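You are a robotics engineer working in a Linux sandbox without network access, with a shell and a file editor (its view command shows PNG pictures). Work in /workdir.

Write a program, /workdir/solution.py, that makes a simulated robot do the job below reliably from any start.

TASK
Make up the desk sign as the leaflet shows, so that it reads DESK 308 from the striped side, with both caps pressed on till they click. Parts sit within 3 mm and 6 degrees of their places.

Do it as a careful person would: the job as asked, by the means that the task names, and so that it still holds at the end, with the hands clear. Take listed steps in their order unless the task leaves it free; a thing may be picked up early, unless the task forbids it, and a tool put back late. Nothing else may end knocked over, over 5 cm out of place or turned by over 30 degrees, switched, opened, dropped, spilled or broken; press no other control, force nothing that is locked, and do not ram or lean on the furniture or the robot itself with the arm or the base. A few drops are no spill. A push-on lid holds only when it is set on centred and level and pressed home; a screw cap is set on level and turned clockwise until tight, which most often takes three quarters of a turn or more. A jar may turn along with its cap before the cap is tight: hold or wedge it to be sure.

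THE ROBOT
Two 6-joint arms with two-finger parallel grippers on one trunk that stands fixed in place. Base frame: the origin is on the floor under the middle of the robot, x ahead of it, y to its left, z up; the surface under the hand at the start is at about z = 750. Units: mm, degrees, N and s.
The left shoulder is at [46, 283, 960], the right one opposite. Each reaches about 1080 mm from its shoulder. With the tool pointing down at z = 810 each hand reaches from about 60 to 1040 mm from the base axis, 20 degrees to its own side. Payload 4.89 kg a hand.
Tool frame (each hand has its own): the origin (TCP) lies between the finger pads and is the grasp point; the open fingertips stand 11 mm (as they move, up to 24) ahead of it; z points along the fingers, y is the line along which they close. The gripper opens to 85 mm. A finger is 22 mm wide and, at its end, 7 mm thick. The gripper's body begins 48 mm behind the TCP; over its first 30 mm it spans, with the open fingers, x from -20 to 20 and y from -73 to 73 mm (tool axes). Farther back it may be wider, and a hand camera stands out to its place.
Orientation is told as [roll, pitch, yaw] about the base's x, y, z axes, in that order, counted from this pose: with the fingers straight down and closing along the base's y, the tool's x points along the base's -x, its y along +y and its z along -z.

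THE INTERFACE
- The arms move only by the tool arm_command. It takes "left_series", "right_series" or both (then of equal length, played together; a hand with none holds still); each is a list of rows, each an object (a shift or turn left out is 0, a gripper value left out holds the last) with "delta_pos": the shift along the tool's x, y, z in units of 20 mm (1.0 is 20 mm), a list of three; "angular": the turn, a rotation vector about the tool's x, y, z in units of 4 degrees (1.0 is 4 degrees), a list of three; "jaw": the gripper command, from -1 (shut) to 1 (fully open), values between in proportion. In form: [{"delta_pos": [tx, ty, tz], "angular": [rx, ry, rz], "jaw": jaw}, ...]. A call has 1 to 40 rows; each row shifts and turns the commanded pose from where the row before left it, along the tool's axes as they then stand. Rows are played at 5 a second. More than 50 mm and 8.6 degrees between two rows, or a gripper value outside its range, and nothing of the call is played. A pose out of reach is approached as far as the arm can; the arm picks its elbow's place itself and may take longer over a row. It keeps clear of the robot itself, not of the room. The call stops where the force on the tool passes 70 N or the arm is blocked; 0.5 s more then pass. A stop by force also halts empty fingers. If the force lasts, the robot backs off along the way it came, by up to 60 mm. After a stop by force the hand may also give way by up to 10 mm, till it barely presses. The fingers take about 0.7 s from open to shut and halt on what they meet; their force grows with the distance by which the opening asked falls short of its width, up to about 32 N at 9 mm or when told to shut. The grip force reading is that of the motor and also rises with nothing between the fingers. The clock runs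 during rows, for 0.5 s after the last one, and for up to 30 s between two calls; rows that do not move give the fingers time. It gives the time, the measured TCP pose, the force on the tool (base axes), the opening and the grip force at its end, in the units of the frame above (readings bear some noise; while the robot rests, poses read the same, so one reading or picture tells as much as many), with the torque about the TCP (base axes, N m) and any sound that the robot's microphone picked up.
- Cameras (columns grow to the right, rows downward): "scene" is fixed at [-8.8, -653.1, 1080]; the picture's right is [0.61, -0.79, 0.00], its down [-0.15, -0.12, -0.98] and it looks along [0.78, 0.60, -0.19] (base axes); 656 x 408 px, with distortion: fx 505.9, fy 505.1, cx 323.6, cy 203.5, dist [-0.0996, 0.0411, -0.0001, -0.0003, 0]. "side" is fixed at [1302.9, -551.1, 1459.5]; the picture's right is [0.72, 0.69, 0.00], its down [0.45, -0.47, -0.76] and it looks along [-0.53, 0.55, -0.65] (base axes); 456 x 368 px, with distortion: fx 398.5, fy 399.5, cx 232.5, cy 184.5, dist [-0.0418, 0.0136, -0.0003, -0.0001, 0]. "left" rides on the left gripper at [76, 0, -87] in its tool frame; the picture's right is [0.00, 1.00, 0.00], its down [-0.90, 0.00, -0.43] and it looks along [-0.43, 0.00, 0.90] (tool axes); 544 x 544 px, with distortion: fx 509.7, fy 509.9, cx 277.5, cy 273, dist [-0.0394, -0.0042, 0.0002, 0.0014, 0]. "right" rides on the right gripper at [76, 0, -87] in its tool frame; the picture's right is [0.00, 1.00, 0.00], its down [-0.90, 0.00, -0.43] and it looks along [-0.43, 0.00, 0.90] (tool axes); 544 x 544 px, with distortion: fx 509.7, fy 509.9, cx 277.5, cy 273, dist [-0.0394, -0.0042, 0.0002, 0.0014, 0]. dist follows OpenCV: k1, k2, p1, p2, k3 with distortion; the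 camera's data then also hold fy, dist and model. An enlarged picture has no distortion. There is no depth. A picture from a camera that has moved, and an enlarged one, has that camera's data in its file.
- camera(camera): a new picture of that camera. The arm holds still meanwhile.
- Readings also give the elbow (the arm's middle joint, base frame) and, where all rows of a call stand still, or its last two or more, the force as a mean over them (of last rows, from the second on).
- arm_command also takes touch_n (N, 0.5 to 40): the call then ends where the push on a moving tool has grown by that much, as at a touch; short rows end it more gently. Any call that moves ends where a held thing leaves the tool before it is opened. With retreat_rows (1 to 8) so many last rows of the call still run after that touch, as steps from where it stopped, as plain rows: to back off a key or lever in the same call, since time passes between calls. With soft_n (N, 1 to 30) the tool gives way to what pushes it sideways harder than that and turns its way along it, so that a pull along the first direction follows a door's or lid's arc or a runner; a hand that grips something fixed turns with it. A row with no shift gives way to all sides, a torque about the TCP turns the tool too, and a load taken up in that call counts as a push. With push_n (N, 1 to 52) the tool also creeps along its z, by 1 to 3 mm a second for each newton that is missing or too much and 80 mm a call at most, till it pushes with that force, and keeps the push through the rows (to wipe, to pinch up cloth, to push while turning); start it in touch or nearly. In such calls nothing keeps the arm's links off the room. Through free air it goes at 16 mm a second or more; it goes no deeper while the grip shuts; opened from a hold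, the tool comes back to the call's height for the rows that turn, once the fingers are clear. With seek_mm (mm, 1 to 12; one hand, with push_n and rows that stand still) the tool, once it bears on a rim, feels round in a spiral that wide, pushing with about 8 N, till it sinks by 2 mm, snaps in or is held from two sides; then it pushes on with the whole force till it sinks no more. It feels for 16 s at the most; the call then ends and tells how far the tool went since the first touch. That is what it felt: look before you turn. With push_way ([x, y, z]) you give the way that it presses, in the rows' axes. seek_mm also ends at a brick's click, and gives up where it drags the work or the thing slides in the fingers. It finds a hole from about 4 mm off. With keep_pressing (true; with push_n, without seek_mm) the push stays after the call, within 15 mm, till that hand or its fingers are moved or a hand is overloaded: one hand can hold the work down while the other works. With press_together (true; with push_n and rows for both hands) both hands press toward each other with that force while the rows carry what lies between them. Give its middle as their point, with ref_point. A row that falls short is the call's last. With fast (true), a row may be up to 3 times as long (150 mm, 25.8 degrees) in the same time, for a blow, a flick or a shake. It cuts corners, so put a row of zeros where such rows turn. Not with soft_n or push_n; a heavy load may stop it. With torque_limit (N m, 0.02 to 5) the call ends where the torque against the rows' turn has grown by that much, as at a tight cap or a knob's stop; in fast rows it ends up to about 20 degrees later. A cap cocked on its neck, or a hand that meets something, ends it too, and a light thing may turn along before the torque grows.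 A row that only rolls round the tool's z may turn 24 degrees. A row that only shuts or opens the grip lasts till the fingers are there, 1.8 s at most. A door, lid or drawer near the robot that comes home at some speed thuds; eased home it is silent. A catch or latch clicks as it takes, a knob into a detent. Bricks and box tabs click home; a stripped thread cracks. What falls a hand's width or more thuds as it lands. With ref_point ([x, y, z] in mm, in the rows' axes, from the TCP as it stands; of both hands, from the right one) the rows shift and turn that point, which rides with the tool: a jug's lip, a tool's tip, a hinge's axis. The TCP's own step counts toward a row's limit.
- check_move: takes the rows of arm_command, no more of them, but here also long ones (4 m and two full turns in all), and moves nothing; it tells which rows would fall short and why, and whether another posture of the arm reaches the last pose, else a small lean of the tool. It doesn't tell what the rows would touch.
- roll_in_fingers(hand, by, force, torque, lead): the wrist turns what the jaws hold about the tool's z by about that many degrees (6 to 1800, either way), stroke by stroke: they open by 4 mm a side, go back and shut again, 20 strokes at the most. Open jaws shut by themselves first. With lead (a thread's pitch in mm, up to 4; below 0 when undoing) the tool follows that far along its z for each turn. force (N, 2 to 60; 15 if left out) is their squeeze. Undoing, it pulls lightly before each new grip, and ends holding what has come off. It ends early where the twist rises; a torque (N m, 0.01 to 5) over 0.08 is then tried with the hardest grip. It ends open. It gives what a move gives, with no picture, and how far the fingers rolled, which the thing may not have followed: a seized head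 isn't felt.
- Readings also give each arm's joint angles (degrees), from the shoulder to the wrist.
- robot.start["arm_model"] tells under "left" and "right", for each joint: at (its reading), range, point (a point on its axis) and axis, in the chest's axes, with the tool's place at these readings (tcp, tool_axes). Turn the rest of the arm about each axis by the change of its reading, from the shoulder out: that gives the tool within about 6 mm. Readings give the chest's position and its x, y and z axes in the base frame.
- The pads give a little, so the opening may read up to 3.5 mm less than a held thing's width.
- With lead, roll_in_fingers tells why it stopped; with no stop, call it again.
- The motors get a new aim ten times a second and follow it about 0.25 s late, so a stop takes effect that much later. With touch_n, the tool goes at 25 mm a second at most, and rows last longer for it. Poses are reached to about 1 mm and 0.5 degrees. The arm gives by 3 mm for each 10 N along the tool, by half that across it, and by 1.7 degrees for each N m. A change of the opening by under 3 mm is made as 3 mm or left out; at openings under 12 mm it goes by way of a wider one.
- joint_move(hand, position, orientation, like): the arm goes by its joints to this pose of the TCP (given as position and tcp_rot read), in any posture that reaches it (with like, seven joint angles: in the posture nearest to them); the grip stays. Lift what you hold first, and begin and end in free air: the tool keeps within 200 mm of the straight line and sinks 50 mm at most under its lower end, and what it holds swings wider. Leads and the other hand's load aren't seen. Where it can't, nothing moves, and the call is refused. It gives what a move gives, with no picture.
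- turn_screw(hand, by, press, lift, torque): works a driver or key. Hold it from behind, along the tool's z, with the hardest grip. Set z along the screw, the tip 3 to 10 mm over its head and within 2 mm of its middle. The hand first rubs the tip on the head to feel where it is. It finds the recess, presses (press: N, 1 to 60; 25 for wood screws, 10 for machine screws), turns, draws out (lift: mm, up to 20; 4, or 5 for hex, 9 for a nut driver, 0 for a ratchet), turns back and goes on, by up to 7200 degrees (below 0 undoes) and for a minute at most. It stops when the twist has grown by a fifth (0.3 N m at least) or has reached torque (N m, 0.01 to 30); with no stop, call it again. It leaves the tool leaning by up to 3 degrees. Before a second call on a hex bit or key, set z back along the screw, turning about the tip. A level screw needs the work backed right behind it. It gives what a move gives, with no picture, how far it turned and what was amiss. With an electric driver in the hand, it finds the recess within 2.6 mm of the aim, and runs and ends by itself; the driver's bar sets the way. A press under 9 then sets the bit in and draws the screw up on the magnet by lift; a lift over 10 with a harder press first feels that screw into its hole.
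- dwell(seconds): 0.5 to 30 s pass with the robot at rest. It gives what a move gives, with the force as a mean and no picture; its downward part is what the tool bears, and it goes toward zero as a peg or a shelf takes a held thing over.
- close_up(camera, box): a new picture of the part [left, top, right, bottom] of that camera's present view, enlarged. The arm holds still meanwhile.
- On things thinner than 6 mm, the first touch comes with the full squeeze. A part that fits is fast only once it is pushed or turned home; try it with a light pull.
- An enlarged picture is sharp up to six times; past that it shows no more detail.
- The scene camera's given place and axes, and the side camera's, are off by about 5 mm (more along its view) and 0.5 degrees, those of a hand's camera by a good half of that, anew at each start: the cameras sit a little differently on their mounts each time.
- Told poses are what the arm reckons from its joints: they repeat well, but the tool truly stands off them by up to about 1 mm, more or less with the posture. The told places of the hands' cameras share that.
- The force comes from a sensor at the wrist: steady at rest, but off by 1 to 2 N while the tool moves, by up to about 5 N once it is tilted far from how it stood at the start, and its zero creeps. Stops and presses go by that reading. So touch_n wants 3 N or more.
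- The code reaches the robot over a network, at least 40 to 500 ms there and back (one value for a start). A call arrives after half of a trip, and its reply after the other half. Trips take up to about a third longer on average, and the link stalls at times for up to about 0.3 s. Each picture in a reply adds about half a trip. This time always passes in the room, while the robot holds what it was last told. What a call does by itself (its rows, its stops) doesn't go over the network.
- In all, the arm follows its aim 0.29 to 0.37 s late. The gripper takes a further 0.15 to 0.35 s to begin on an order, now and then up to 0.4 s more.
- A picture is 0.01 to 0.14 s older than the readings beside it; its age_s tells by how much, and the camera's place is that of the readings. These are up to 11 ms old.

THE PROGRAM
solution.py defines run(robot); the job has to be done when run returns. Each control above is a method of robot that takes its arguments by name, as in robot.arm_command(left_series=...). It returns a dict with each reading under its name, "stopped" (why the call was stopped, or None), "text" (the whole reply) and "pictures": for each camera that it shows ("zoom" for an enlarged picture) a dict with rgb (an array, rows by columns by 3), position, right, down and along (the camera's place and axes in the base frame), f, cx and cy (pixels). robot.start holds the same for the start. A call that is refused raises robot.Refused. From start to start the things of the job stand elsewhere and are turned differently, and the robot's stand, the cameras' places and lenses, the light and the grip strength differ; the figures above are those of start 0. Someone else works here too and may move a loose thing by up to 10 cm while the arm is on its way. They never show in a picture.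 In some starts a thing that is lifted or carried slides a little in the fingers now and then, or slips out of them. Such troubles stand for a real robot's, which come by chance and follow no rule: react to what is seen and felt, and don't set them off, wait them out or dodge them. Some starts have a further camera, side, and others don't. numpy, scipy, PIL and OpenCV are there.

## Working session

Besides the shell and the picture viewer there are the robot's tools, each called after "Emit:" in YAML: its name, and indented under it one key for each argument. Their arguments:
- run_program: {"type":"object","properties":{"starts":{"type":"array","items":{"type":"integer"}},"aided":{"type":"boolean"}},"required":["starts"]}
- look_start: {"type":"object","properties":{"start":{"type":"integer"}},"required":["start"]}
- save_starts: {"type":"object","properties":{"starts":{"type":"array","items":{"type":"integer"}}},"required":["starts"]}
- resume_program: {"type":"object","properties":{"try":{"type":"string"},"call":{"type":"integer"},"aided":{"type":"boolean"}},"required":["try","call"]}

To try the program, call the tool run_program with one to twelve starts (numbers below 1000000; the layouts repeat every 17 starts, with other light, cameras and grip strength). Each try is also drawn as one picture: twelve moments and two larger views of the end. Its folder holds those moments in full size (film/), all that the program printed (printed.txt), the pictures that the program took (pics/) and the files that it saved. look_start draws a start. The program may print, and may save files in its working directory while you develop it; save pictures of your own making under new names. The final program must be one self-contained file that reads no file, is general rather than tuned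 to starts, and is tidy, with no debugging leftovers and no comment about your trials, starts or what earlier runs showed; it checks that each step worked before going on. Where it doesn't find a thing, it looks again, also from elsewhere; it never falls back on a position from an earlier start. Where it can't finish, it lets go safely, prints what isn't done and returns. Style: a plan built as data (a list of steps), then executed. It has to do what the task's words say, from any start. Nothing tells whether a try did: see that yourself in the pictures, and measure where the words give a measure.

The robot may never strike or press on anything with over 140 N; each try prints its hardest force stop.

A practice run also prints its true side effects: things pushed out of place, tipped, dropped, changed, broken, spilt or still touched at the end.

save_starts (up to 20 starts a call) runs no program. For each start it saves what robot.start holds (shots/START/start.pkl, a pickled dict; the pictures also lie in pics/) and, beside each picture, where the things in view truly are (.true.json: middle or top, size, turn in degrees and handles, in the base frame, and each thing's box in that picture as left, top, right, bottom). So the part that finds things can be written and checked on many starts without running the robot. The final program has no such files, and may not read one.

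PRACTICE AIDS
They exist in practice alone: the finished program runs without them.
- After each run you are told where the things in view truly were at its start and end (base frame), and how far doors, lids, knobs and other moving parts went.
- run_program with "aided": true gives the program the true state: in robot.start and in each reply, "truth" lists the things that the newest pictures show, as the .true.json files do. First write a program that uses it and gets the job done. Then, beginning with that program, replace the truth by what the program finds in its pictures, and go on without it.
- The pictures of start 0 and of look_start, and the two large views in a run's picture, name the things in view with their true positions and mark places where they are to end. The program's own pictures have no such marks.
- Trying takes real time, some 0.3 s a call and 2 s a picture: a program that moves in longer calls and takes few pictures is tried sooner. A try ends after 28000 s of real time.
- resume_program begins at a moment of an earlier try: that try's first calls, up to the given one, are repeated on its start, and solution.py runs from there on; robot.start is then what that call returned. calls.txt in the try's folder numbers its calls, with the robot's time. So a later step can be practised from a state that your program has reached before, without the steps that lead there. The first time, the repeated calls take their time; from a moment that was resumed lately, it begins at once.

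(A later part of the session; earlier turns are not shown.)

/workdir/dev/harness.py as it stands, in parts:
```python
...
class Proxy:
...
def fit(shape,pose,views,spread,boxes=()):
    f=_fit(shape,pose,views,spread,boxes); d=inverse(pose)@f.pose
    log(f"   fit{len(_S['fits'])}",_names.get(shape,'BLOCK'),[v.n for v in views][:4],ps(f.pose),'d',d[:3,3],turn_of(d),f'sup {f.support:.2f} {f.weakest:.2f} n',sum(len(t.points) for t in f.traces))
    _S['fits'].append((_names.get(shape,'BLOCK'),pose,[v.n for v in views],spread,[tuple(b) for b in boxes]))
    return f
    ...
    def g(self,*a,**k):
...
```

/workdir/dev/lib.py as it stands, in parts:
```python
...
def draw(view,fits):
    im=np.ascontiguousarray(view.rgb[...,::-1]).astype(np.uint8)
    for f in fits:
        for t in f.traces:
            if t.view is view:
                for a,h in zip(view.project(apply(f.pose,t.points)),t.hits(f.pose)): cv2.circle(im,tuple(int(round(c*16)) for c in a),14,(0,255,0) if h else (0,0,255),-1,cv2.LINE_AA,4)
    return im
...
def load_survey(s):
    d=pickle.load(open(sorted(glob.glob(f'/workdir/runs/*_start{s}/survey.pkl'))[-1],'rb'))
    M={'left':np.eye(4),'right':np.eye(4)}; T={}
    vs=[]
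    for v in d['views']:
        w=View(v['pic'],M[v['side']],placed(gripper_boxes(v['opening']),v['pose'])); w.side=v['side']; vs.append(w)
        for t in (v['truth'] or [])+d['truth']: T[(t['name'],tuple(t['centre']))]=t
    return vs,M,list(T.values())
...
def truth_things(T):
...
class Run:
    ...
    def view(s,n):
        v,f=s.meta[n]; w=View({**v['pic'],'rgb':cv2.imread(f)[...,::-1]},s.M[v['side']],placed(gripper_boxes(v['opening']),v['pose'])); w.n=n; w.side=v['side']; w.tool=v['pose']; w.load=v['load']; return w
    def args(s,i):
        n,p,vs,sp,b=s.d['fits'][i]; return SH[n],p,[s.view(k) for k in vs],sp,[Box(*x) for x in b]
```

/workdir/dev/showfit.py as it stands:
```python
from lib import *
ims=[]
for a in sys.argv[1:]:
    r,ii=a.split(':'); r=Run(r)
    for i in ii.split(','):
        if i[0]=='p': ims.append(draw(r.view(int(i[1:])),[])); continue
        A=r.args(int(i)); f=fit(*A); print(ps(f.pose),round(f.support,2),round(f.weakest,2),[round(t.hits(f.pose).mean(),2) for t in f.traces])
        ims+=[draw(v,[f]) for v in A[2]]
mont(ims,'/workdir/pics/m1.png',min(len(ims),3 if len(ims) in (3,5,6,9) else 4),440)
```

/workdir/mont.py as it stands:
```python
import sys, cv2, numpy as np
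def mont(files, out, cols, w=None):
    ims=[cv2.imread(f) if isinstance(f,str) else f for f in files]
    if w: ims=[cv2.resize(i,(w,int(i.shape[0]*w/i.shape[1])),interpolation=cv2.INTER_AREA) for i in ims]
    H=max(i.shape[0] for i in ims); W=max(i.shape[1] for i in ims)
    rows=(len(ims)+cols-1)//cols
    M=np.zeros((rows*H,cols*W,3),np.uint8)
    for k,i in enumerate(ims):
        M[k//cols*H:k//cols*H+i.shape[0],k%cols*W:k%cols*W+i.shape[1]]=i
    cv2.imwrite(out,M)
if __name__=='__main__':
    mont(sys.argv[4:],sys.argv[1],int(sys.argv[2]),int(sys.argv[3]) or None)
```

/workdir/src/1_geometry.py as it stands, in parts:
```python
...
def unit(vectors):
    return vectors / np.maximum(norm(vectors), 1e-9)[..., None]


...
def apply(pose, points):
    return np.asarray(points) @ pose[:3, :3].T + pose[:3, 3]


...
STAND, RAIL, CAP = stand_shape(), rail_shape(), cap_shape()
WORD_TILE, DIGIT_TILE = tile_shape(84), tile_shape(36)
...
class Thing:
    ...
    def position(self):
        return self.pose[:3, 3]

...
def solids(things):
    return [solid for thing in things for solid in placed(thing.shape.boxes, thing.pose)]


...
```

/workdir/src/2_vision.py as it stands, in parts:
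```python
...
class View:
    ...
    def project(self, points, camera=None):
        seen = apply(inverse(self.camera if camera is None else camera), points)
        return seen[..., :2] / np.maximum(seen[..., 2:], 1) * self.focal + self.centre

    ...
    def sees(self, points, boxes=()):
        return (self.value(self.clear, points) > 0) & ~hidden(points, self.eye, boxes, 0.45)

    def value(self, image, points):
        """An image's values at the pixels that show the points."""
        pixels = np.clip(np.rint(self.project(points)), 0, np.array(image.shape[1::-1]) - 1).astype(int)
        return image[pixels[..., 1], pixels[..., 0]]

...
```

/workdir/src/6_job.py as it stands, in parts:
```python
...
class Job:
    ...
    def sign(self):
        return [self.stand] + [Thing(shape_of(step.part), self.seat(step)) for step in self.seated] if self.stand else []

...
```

View /workdir/runs/018_start24/film.png

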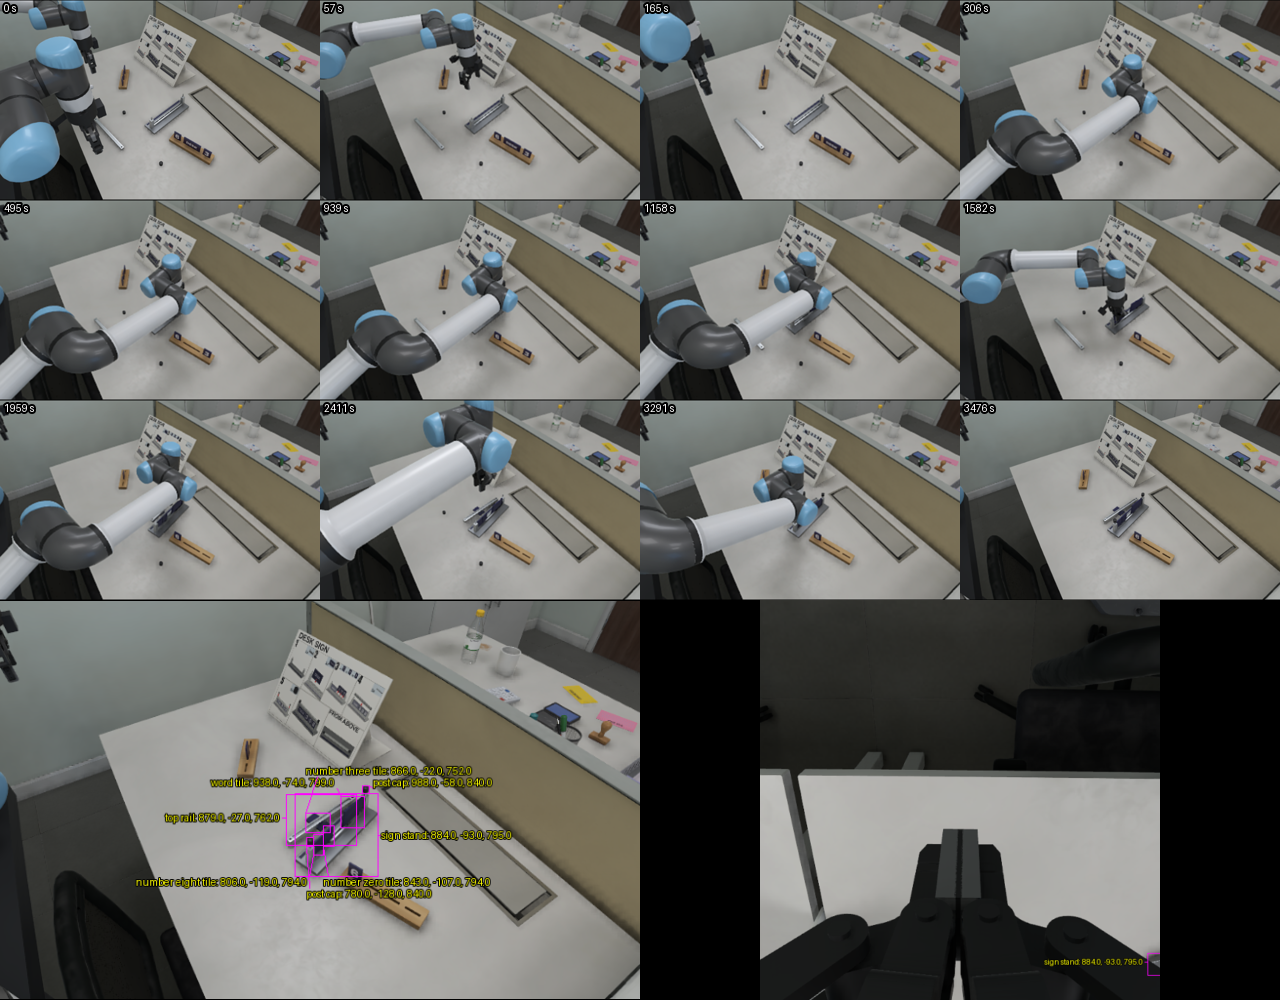

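```bash
cd /workdir; awk '/>> pick/{c++} c==1' runs/018_start24/log.txt | head -64 | sed -e 's/stopped in row/STOP/' -e 's/(right hand).*//' | grep -v TEXT | cut -c1-140
```

```text
>> pick move(right grip [ 2.3  0.  13.1][  0.  10. 180.] to [941.7 -65.7 794. ][-168.1    0.     0. ]) <WORD DESK [ 868.9 -294.4  784. ][-68
    #99 t216.9 r n8   [873.4, -304.8, 851.0] [-0.2, -9.9, 111.9] F [0.2, -0.5, -0.1] w 85.1 0.1  
    #100 t218.9 r n1  -0.3176470588235294 [873.4, -304.7, 851.1] [-0.2, -9.9, 111.9] F [0.5, -0.3, -0.3] w 29.1 0.1  
    #101 PIC right f758
   fit57 WORD [101] [ 867.5 -290.6  784. ][-68.   0.  -0.] d [-4.   0.1 -0. ] [-0.  -0.   0.1] sup 0.93 0.20 n 56
    #102 t220.3 r n2   [871.5, -300.0, 842.9] [-0.2, -9.9, 111.9] F [-0.2, -0.8, 0.5] w 29.1 0.2  
    #103 t223.1 r n10 {'touch_n': 7}  [868.4, -292.4, 796.7] [-0.2, -9.9, 111.9] F [0.3, -1.0, 0.0] w 29.1 0.1  
    #104 t224.2 r n1   [868.3, -292.4, 796.8] [-0.2, -9.9, 111.9] F [-0.1, -1.0, 0.0] w 29.1 0.1  
    #105 t225.8 r n1  -1 [868.3, -292.4, 796.8] [-0.2, -9.9, 111.9] F [0.2, -1.1, 0.2] w 4.8 28.6  
    #106 t227.4 r n4   [868.1, -293.0, 826.8] [-0.2, -9.9, 111.9] F [0.4, -0.5, -1.2] w 4.8 28.0  
<< pick  cpu 0.1
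>> insert right the DESK tile in its slot [941.7 -65.7 794. ][-168.1    0.     0. ]
    #107 t232.2 r n20   [939.6, -65.5, 847.5] [0.1, -10.1, 11.9] F [-0.1, -0.8, -0.2] w 4.8 28.5  
    #108 t234.2 r n6 {'touch_n': 6}  [939.8, -65.6, 821.3] [0.1, -10.1, 12.0] F [-0.3, -1.0, -0.7] w 4.8 28.2  
    #109 t235.6 r n3   [939.3, -65.9, 820.4] [-0.2, -9.7, 12.0] F [0.4, 0.1, -0.9] w 4.8 28.3  
    #110 t237.0 r n3   [939.3, -66.2, 820.6] [-0.2, -9.7, 12.0] F [0.7, -0.8, -1.0] w 4.8 27.5  
    #111 t238.3 r n3   [940.1, -66.0, 821.1] [0.1, -10.1, 11.9] F [0.2, 0.1, -1.0] w 4.8 28.2  
    #112 t239.7 r n3   [939.8, -65.7, 820.6] [0.1, -10.1, 12.0] F [0.5, -0.7, -0.7] w 4.8 28.0  
    #113 t241.1 r n3   [939.9, -66.1, 820.6] [0.1, -10.1, 11.9] F [0.3, -0.4, -0.3] w 4.8 27.7  
    #114 t243.0 r n11 {'touch_n': 4}  [939.4, -66.2, 818.1] [0.1, -10.0, 11.9] F [-0.1, 0.0, 0.1] w 4.8 28.3 STOP 6 
    #115 t260.4 r n2 {'push_n': 8, 'seek_mm': 4}  [943.1, -68.4, 811.8] [0.4, -8.9, 12.0] F [1.9, 1.1, 6.2] w 4.8 28.7  
    #116 t261.7 r n3   [942.8, -68.4, 820.0] [0.3, -9.0, 11.9] F [1.1, -0.6, -1.2] w 4.8 28.1  
    #117 t262.9 r n2   [942.9, -68.4, 825.1] [0.3, -9.0, 11.9] F [0.4, -0.7, -0.9] w 4.8 28.3  
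    #118 t264.1 r n2 {'touch_n': 6}  [938.0, -65.8, 821.4] [-0.5, -9.8, 12.1] F [0.7, -1.1, -0.9] w 4.8 28.2  
    #119 t265.5 r n3   [938.9, -66.3, 821.0] [-0.1, -10.2, 12.0] F [0.6, -0.8, -0.8] w 4.8 28.3  
    #120 t266.9 r n3   [938.1, -66.2, 820.7] [-0.1, -10.2, 12.0] F [-0.2, -0.4, -0.7] w 4.8 28.3  
    #121 t268.4 r n11 {'touch_n': 4}  [939.3, -66.3, 819.7] [-0.1, -10.2, 12.0] F [0.1, -0.9, 0.9] w 4.8 28.6 STOP 4 
    #122 t272.5 r n2 {'push_n': 8, 'seek_mm': 4}  [938.2, -68.7, 812.1] [0.1, -8.7, 11.9] F [0.7, -0.8, 0.7] w 4.8 28.2 STOP 2 
    #123 t273.8 r n3   [938.6, -68.9, 824.7] [0.1, -8.8, 11.9] F [0.7, -0.4, -1.1] w 4.8 28.2  
    #124 t275.0 r n2 {'touch_n': 6}  [941.8, -66.2, 820.9] [0.1, -10.0, 11.9] F [1.1, -0.4, -0.5] w 4.8 28.5  
    #125 t276.4 r n3   [940.9, -66.0, 820.7] [0.1, -10.0, 11.9] F [0.3, -1.0, -0.4] w 4.8 28.3  
    #126 t277.9 r n11 {'touch_n': 4}  [941.3, -66.0, 819.9] [0.1, -10.1, 11.9] F [0.5, -0.8, 0.3] w 4.8 28.5 STOP 5 
    #127 t283.0 r n2 {'push_n': 8, 'seek_mm': 4}  [940.5, -68.3, 811.0] [-0.1, -7.1, 11.9] F [0.2, -1.2, 0.3] w 4.8 28.3 STOP 2 
    #128 t284.4 r n3   [940.6, -68.2, 824.3] [-0.1, -7.1, 11.9] F [0.4, -0.6, -1.2] w 4.8 28.2  
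    #129 t285.4 r n1 {'touch_n': 6}  [940.0, -66.9, 820.3] [-0.1, -10.0, 11.9] F [0.8, -1.0, -0.6] w 4.8 28.7  
    #130 t286.7 r n3   [940.0, -67.6, 820.1] [-0.1, -10.0, 11.9] F [1.0, -0.8, -0.6] w 4.8 28.1  
    #131 t289.1 r n11 {'touch_n': 4}  [940.2, -68.2, 812.3] [-0.1, -10.0, 11.9] F [1.1, -0.9, 1.0] w 4.8 28.2 STOP 9 
    #132 t306.4 r n2 {'push_n': 8, 'seek_mm': 4}  [938.1, -69.9, 810.0] [0.2, -8.6, 13.1] F [-1.4, -2.3, 7.0] w 5.1 27.8  
    #133 t307.9 r n3   [937.9, -70.0, 819.4] [-0.2, -8.2, 13.6] F [0.7, -1.6, -1.1] w 5.1 27.8  
    #134 t309.0 r n2   [937.8, -69.9, 824.9] [0.7, -8.6, 12.9] F [0.2, -0.5, -1.6] w 4.8 28.6  
    #135 t310.4 r n2 {'touch_n': 6}  [938.8, -64.5, 820.5] [0.3, -9.7, 11.9] F [0.4, -0.6, -0.9] w 4.8 28.5  
    #136 t311.7 r n3   [939.5, -64.6, 820.6] [0.3, -9.7, 11.9] F [0.5, 0.0, -1.0] w 4.8 27.9  
    #137 t313.1 r n3   [939.6, -65.0, 821.0] [-0.1, -10.1, 12.0] F [0.5, -0.2, -0.7] w 4.8 28.3  
    #138 t314.5 r n3   [939.6, -65.0, 820.7] [-0.1, -10.1, 12.0] F [0.4, -1.0, -0.8] w 4.8 28.2  
    #139 t316.0 r n11 {'touch_n': 4}  [939.9, -64.8, 819.9] [-0.1, -10.1, 12.0] F [0.6, -0.1, 0.2] w 4.8 28.2 STOP 4 
    #140 t322.4 r n2 {'push_n': 8, 'seek_mm': 4}  [939.7, -69.1, 809.6] [-0.4, -9.0, 12.1] F [1.5, -1.6, 1.1] w 4.8 28.8 STOP 2 
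    #141 t323.8 r n3   [939.8, -69.1, 824.6] [-0.3, -9.0, 12.0] F [0.7, -0.6, -1.8] w 4.8 28.5  
    #142 t325.0 r n2 {'touch_n': 6}  [938.1, -66.6, 820.4] [0.3, -9.6, 11.9] F [0.8, -0.6, -0.2] w 4.8 27.9  
    #143 t326.4 r n3   [937.2, -66.7, 820.8] [-0.1, -10.0, 12.0] F [0.4, 0.1, -0.1] w 4.8 28.3  
    #144 t327.9 r n11 {'touch_n': 4}  [937.8, -66.5, 819.9] [-0.1, -10.1, 12.0] F [0.0, -0.1, 1.7] w 4.8 28.3 STOP 4 
    #145 t332.6 r n2 {'push_n': 8, 'seek_mm': 4}  [937.4, -69.4, 809.6] [-0.3, -9.2, 12.1] F [0.4, -1.0, 0.6] w 4.8 28.4 STOP 2 
    #146 t334.0 r n3   [937.2, -69.4, 824.2] [-0.2, -9.1, 12.1] F [0.7, -0.6, -2.0] w 4.8 27.7  
    #147 t335.2 r n2 {'touch_n': 6}  [942.3, -65.4, 821.1] [0.0, -10.1, 12.1] F [0.8, -1.6, -0.9] w 4.8 28.1  
    #148 t336.6 r n3   [942.2, -65.8, 820.5] [0.0, -10.1, 12.1] F [-0.4, -0.7, -0.9] w 4.8 28.4  
    #149 t337.9 r n3   [942.0, -65.6, 820.3] [0.4, -9.7, 11.5] F [0.7, -0.9, -0.5] w 4.8 27.9  
    #150 t339.3 r n3   [942.6, -65.4, 820.7] [0.4, -9.7, 11.5] F [0.8, -0.5, -0.6] w 4.8 28.4  
    #151 t340.8 r n3   [942.3, -65.9, 820.9] [0.0, -10.1, 12.1] F [0.0, -0.3, -0.5] w 4.8 28.2  
    #152 t342.3 r n3   [941.9, -65.4, 820.6] [0.0, -10.1, 12.1] F [0.5, -0.1, -1.2] w 4.8 28.3  
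```

```bash
cd /workdir; sed -n '1,/<< survey/p' runs/018_start24/log.txt | grep 'fit' | cut -c1-140 | head -24; grep mount runs/01[78]_start*/log.txt | awk '!s[$0]++' | cut -c1-100; cat > dev/t8.py <<'E'
from lib import *
for name in ('017_start17','017_start18','017_start21','017_start24'):
    r=Run(name); out=[]
    for i,f in enumerate(r.d['fits']):
        if len(f[2])==1 and f[0] not in('STAND','BLOCK') and r.meta[f[2][0]][0]['load']:
            A=r.args(i); g=fit(*A); v=A[2][0]
            if g.support>.9: out.append(f"{v.side[0]}{f[0][0]}{((g.pose-A[1])[:3,3]@v.tool[:3,:3]).round(1)}")
    print(name,*out)
E
cd dev; python3 t8.py
```

```text
   fit0 STAND [29] [887.2 -77.1 758.6][-168.2    0.     0. ] d [-9.2  1.   8.6] [ 0.   0.  -0.2] sup 0.89 0.78 n 502
   fit1 STAND [31] [887.7 -70.7 755.5][-168.1    0.     0. ] d [-11.   -5.1   5.5] [ 0.   0.  -0.1] sup 0.89 0.87 n 502
   fit2 STAND [33] [883.8 -73.3 757.1][-168.1    0.     0. ] d [-6.7 -3.3  7.1] [ 0.   0.  -0.1] sup 0.92 0.80 n 476
   fit3 STAND [35] [877.8 -75.8 754.8][-168.2    0.     0. ] d [-0.3 -2.2  4.8] [ 0.   0.  -0.2] sup 0.93 0.91 n 495
   fit4 STAND [37] [879.4 -78.4 756.6][-168.2    0.     0. ] d [-1.3  0.7  6.6] [ 0.   0.  -0.2] sup 0.84 0.81 n 512
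   fit5 STAND [39] [881.3 -81.8 757. ][-168.1    0.     0. ] d [-2.4  4.4  7. ] [ 0.   0.  -0.1] sup 0.89 0.82 n 479
   fit6 STAND [42] [887.3 -74.7 750.7][-168.1    0.     0. ] d [-3.  -2.5  0.8] [ 0.  0. -0.] sup 0.89 0.85 n 496
   fit7 STAND [44] [882.5 -75.7 747.1][-167.9    0.     0. ] d [ 1.8 -2.6 -2.8] [0.  0.  0.2] sup 0.88 0.77 n 519
   fit8 STAND [46] [879.8 -77.7 750.2][-168.    0.    0.] d [ 4.9 -1.2  0.2] [0.  0.  0.1] sup 0.81 0.66 n 521
   fit9 STAND [48] [882.3 -81.3 747.8][-168.    0.    0.] d [ 3.1  2.9 -2.1] [0.  0.  0.1] sup 0.93 0.90 n 501
   fit10 STAND [50] [884.4 -84.  750.1][-168.2    0.     0. ] d [1.7 5.9 0.2] [ 0.   0.  -0.1] sup 0.91 0.88 n 486
   fit11 STAND [52] [889.3 -81.4 751. ][-168.2    0.     0. ] d [-3.6  4.4  1.1] [ 0.   0.  -0.1] sup 0.94 0.85 n 487
   fit12 BLOCK [3, 5, 7, 9] [ 867.8 -292.3  750. ][111.9   0.    0. ] d [-1.  -1.6  0. ] [ 0.   0.  -0.1] sup 0.73 0.58 n 951
   fit13 BLOCK [3, 5, 7, 9] [832.2 323.4 750. ][58.2  0.   0. ] d [1.3 0.6 0. ] [0.  0.  0.2] sup 0.66 0.64 n 890
   fit14 BLOCK [3, 5, 7, 9] [ 860.4 -273.9  750. ][111.8   0.    0. ] d [-2.6 -1.5  0. ] [ 0.   0.  -0.2] sup 0.65 0.41 n 873
   fit15 BLOCK [3, 5, 7, 9] [ 875.1 -310.6  750. ][111.9   0.    0. ] d [ 0.2 -3.4  0. ] [ 0.   0.  -0.1] sup 0.63 0.37 n 827
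   fit16 RAIL [3, 5, 7, 9] [581.2 -17.7 758. ][101.2   0.    0. ] d [0.5 0.7 1. ] [ 0.   0.  -0.8] sup 0.54 0.49 n 484
   fit17 RAIL [3, 5, 7, 9] [1066.9 -123.1  756.3][89.8  0.   0. ] d [ 0.8  3.1 -0.7] [0.  0.  1.8] sup 0.25 0.12 n 1444
   fit18 RAIL [3, 5, 7, 9] [1068.  -381.6  755.4][90.  0.  0.] d [ 0.5  1.9 -1.6] [ 0.  0. -2.] sup 0.30 0.17 n 1115
   fit19 RAIL [3, 5, 7, 9] [1066.1 -152.3  756.9][89.9  0.   0. ] d [ 1.7 -0.1 -0.1] [ 0.   0.  -0.1] sup 0.28 0.20 n 1381
   fit20 RAIL [3, 5, 7, 9] [1066.  -197.   757.1][90.  0.  0.] d [-3.   0.   0.1] [0. 0. 0.] sup 0.29 0.13 n 1242
   fit21 CAP [3, 5, 7, 9] [ 920.6 -369.2  757.8][0. 0. 0.] d [ 5.4 -5.1  0. ] [0. 0. 0.] sup 0.38 0.34 n 316
   fit22 CAP [3, 5, 7, 9] [ 873.8 -297.5  757.8][0. 0. 0.] d [0. 0. 0.] [0. 0. 0.] sup 0.00 0.00 n 0
   fit23 CAP [3, 5, 7, 9] [1094.6  -14.8  757.8][0. 0. 0.] d [-1.   5.1  0. ] [0. 0. 0.] sup 0.39 0.38 n 386
runs/017_start17/log.txt:   mount [ 1.4  0.1 -0.6] [-0.  -0.1 -0. ]
runs/017_start17/log.txt:   mount [-0.7  0.4  0.4] [-0.1  0.2 -0.1]
runs/017_start18/log.txt:   mount [-0.7 -2.2 -2.3] [ 0.2 -0.1  0.1]
runs/017_start18/log.txt:   mount [ 1.4 -1.6  0.5] [ 0.  -0.2 -0.1]
runs/017_start21/log.txt:   mount [ 0.1 -4.1  1.8] [-0.1 -0.1 -0.1]
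runs/017_start21/log.txt:   mount [-0.4  0.7 -3.8] [ 0.1 -0.1  0.3]
runs/017_start24/log.txt:   mount [-2.5  0.   8.7] [-0.   0.2 -0.1]
runs/017_start24/log.txt:   mount [0.6 3.9 2.4] [-0.1 -0.2 -0.3]
runs/018_start24/log.txt:   mount [-2.4  0.4  8.7] [0.  0.1 0. ]
runs/018_start24/log.txt:   mount [0.4 3.9 2.2] [-0.1 -0.2 -0.3]
017_start17 rW[ 0.4 -0.6 -0. ] rW[ 0.5 -0.3 -0. ] rD[-0.4 -0.1 -0. ] rD[-0.4 -0.3 -0. ] lD[-0.9 -0.6 -0. ] lD[-0.9 -0.5 -0. ] lD[-0.7 -0.4  0. ] rR[-0.  -0.5 -3.3] rR[-0.  -0.4 -2.7] lC[ 0.5 -0.4  0. ] lC[ 0.5 -0.4  0. ] rC[ 0.  -0.5 -0. ]
017_start18 rW[-0.7  0.8 -0. ] rW[-0.8 -0.  -0. ] rD[-0.8  0.1 -0. ]
017_start21 lW[-1.1 -0.8  0.4] lW[-1.2 -0.1  0.4] lD[-0.3 -0.1 -0. ] lD[-0.9 -0.4 -0. ] lD[-0.9 -0.5 -0. ] lD[-0.7 -0.2 -0. ] lR[-0.1 -0.4 -1.4] lR[ 0.1 -0.3  0.7]
017_start24 rW[ 1.  -0.6 -0.2] rW[ 1.  -0.4 -0.2] rD[-0.4 -0.4  0. ] rD[-0.4 -0.8  0. ] lD[-0.2 -0.2  0. ] lD[-0.6 -0.3 -0. ] rR[-0.  -0.6 -0.6] rC[-1.  -0.7  0.5] rC[-1.  -0.8  0.5]
```

```bash
cd /workdir/dev; cat > t9.py <<'E'
from lib import *
r=Run('017_start18')
S=[f[2] for f in r.d['fits'] if len(f[2])==12]; ns=sorted(set(map(tuple,S)))[1]
vs=[r.view(n) for n in ns]; p=np.array([529,-1,778.])
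ims=[]
for v in vs:
    print(v.n,v.project(p).round(),v.sees(p[None]),v.value(v.dark,p[None]))
    if v.sees(p[None])[0]:
        ims+=[draw(v,[]),cv2.cvtColor(np.uint8(v.dark*200+v.clear*50),cv2.COLOR_GRAY2BGR)]
mont(ims,'/workdir/pics/m1.png',4,330)
E
python3 t9.py
```

```text
156 [  24. -185.] [False] [0.]
158 [-415. -183.] [False] [0.]
160 [-511. -206.] [False] [0.]
162 [-165.  172.] [False] [0.]
164 [115. 173.] [ True] [1.]
166 [ -13. -210.] [False] [0.]
170 [ 435. -193.] [False] [0.]
172 [ 883. -194.] [False] [0.]
174 [ 967. -216.] [False] [0.]
176 [659. 169.] [False] [0.]
178 [378. 171.] [ True] [0.]
180 [ 457. -217.] [False] [0.]
```

View /workdir/pics/m1.png

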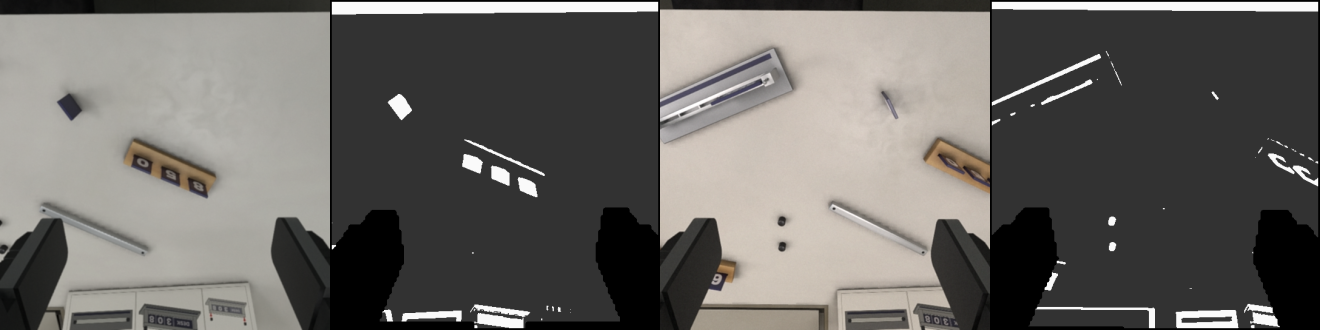

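```bash
cd /workdir/dev; cat > t10.py <<'E'
from lib import *
for s in range(0,17):
    vs,M,T=load_survey(s); th=truth_things(T); B=solids(th); out=f'{s:2d}'
    for side in ('left','right'):
        C={}
        for v in vs:
            if v.side!=side: continue
            n=cv2.GaussianBlur(v.rgb,(0,0),.8)/np.percentile(v.rgb[v.clear>0],75,axis=0)
            for t in th:
                o=[b for u in th if u is not t for b in solids([u])]
                if t.shape is WORD_TILE:
                    f=t.pose[:3,1]@unit(v.eye-t.position)
                    if abs(f)<.4: continue
                    P=apply(t.pose,[(x,2.5*np.sign(f),20) for x in range(-30,31,5)]); k='tile'
                elif t.shape is CAP: P=t.position[None]; k='cap'
                elif t.shape is RAIL: P=apply(t.pose,[(x,0,0) for x in range(-90,91,15)]); k='rail'
                elif t.shape is STAND: P=apply(t.pose,[(x,22,12) for x in range(-90,91,15)]); k='stand'
                else: continue
                C.setdefault(k,[]).extend(v.value(n,P[v.sees(P,o)]))
        out+=' |'+' '.join(f"{k[0]} {np.percentile(np.array(C[k])[:,0],80 if k in('tile','cap') else 20):.2f}/{np.median(np.array(C[k])@(-1,0,1)):.2f}" if len(C.get(k,[])) else k[0]+'    -     ' for k in ('tile','cap','rail','stand'))
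    print(out)
E
python3 t10.py
```

```text
 0 |t    -      c 0.24/-0.01 r    -      s 0.66/0.06 |t 0.25/0.07 c 0.21/0.00 r 0.78/0.08 s 1.01/0.09
 1 |t    -      c 0.36/0.02 r 0.95/0.08 s    -      |t 0.29/0.02 c 0.36/0.02 r 0.94/0.09 s 0.72/0.08
 2 |t    -      c    -      r 0.86/0.05 s 0.54/0.05 |t 0.26/0.08 c 0.30/0.02 r 1.02/0.07 s 0.84/0.08
 3 |t    -      c    -      r 1.00/0.10 s 0.58/0.06 |t 0.26/0.02 c 0.32/0.02 r 1.32/0.11 s 0.68/0.06
 4 |t    -      c 0.30/0.00 r 1.03/0.08 s 0.60/0.04 |t 0.24/0.06 c 0.40/0.02 r 1.16/0.11 s 0.58/0.06
 5 |t    -      c    -      r 0.79/0.07 s 0.59/0.06 |t 0.25/0.07 c 0.33/0.02 r 1.13/0.12 s 0.73/0.07
 6 |t    -      c 0.40/0.02 r 0.94/0.07 s 0.66/0.08 |t 0.26/0.08 c 0.36/0.02 r    -      s 1.02/0.09
 7 |t    -      c 0.28/0.02 r 1.04/0.09 s 0.44/0.05 |t 0.26/0.08 c 0.39/0.01 r 1.42/0.10 s 0.66/0.04
 8 |t    -      c    -      r 0.82/0.08 s 0.57/0.06 |t 0.26/0.07 c 0.32/0.02 r    -      s 0.61/0.07
 9 |t    -      c    -      r 1.10/0.08 s 0.52/0.03 |t 0.24/0.06 c 0.37/0.01 r 1.25/0.13 s 0.75/0.04
10 |t    -      c 0.33/0.02 r 1.07/0.08 s 0.68/0.07 |t 0.30/0.12 c 0.35/0.02 r 0.95/0.06 s 0.84/0.08
11 |t    -      c    -      r 0.87/0.07 s 0.64/0.07 |t 0.27/0.04 c 0.33/0.03 r 1.03/0.09 s 0.78/0.08
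12 |t    -      c 0.29/0.01 r 1.02/0.08 s 0.55/0.05 |t 0.28/0.07 c 0.33/0.02 r 1.20/0.06 s 0.70/0.07
13 |t    -      c 0.44/0.04 r 0.96/0.09 s 0.51/0.06 |t 0.22/0.08 c 0.35/0.01 r 1.02/0.10 s 0.55/0.06
14 |t    -      c    -      r 1.04/0.12 s 0.55/0.06 |t 0.44/0.02 c 0.22/-0.01 r 1.27/0.15 s 0.75/0.09
15 |t    -      c 0.48/0.04 r 0.86/0.09 s    -      |t    -      c 0.45/-0.01 r 1.43/0.14 s 0.48/0.04
16 |t    -      c 0.32/0.00 r 0.81/0.05 s 0.64/0.05 |t 0.26/0.08 c 0.30/-0.00 r 0.84/0.09 s 1.02/0.10
```

```bash
cd /workdir/dev; grep -h 'fit.* CAP \[[0-9]*, [0-9]*, [0-9]*\]' ../runs/01[78]_start{17,24}/log.txt 2>/dev/null | cut -c1-150; python3 showfit.py 017_start17:71,72
```

```text
   fit71 CAP [283, 285, 287] [847.1   0.1 758.1][-0.   0.8  0.6] d [-1.5 -0.2  0.4] [ 0.6  0.8 -0. ] sup 0.96 0.89 n 210
   fit72 CAP [283, 285, 287] [847.    0.2 755.8][   0.     0.9 -179.4] d [-1.5  0.1  1.9] [ 0.6 -0.9 -0. ] sup 1.00 0.98 n 210
   fit88 CAP [333, 335, 337] [853.    1.6 758.2][-0.   0.1 -0. ] d [-1.7 -0.1  0.5] [-0.   0.1 -0. ] sup 0.99 0.96 n 210
   fit89 CAP [333, 335, 337] [853.    1.6 756.1][  -0.    -0.2 -179.8] d [-1.7  0.1  1.6] [0.2 0.2 0. ] sup 1.00 0.98 n 210
   fit107 CAP [389, 391, 393] [859.3   4.  757.9][-0.   0.9  0.7] d [-1.1 -0.2  0.1] [ 0.7  0.9 -0. ] sup 1.00 0.98 n 210
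   fit108 CAP [389, 391, 393] [859.3   4.1 755.8][   0.     1.1 -179.1] d [-1.1  0.1  1.9] [ 0.9 -1.1 -0. ] sup 0.99 0.98 n 210
   fit116 CAP [419, 421, 423] [ 819.9 -116.2  758.4][-0.   1.   1.2] d [-1.4 -0.1  0.6] [ 1.2  1.  -0. ] sup 0.99 0.97 n 210
   fit117 CAP [419, 421, 423] [ 819.8 -116.1  756.3][   0.     1.2 -178.4] d [-1.4  0.1  1.4] [ 1.6 -1.2  0. ] sup 0.98 0.96 n 210
   fit32 CAP [55, 57, 59] [827.6 315.  778.2][-37.7 -43.  -85.4] d [-1.2  0.8  0.5] [10.   5.7 -0.4] sup 0.32 0.27 n 224
   fit33 CAP [55, 57, 59] [827.7 315.2 778.2][-32.1 -42.8  90.2] d [-1.2 -0.7 -0.8] [ 9.4 -1.6  0.3] sup 0.30 0.22 n 224
   fit98 CAP [275, 277, 279] [704.1  60.9 757.7][ 0.   0.2 -0.1] d [ 0.6  0.  -0.1] [-0.1  0.2  0. ] sup 1.00 0.98 n 210
   fit99 CAP [275, 277, 279] [704.1  60.9 755.6][   0.    -0.4 -179.5] d [ 0.6 -0.   2.2] [ 0.5  0.4 -0. ] sup 1.00 0.98 n 210
   fit33 CAP [55, 57, 59] [825.8 313.  780. ][151.4  40.8 114.2] d [0.  1.4 0.3] [ 6.  -1.6  0.2] sup 0.20 0.11 n 216
   fit34 CAP [55, 57, 59] [826.6 313.9 779.8][155.1  39.9 -71.7] d [-0.1 -1.4 -1.6] [-2.3 -1.4 -0. ] sup 0.26 0.18 n 216
   fit93 CAP [1246, 1248, 1250] [704.1  60.9 757.9][-0.  -0.3  0.5] d [0.  0.3 0.1] [ 0.5 -0.3 -0. ] sup 1.00 0.98 n 210
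   fit94 CAP [1246, 1248, 1250] [704.1  60.9 755.7][  -0.    -0.2 -179.6] d [ 0.  -0.4  2.1] [0.4 0.2 0. ] sup 1.00 0.98 n 210
   fit98 CAP [1526, 1528, 1530] [ 712.8 -285.6  757.7][-0.   0.1  0.2] d [ 0.5 -1.1 -0.1] [ 0.2  0.1 -0. ] sup 0.81 0.77 n 210
   fit99 CAP [1526, 1528, 1530] [ 712.8 -285.5  755.6][   0.    -0.1 -179.8] d [0.5 1.1 2.2] [ 0.2  0.1 -0. ] sup 0.79 0.74 n 210
[847.06   0.12 758.15] [-0.    0.84  0.63] 0.96 0.89 [np.float64(0.89), np.float64(1.0), np.float64(1.0)]
[847.04   0.15 755.84] [   0.02    0.9  -179.41] 1.0 0.98 [np.float64(1.0), np.float64(1.0), np.float64(1.0)]
```

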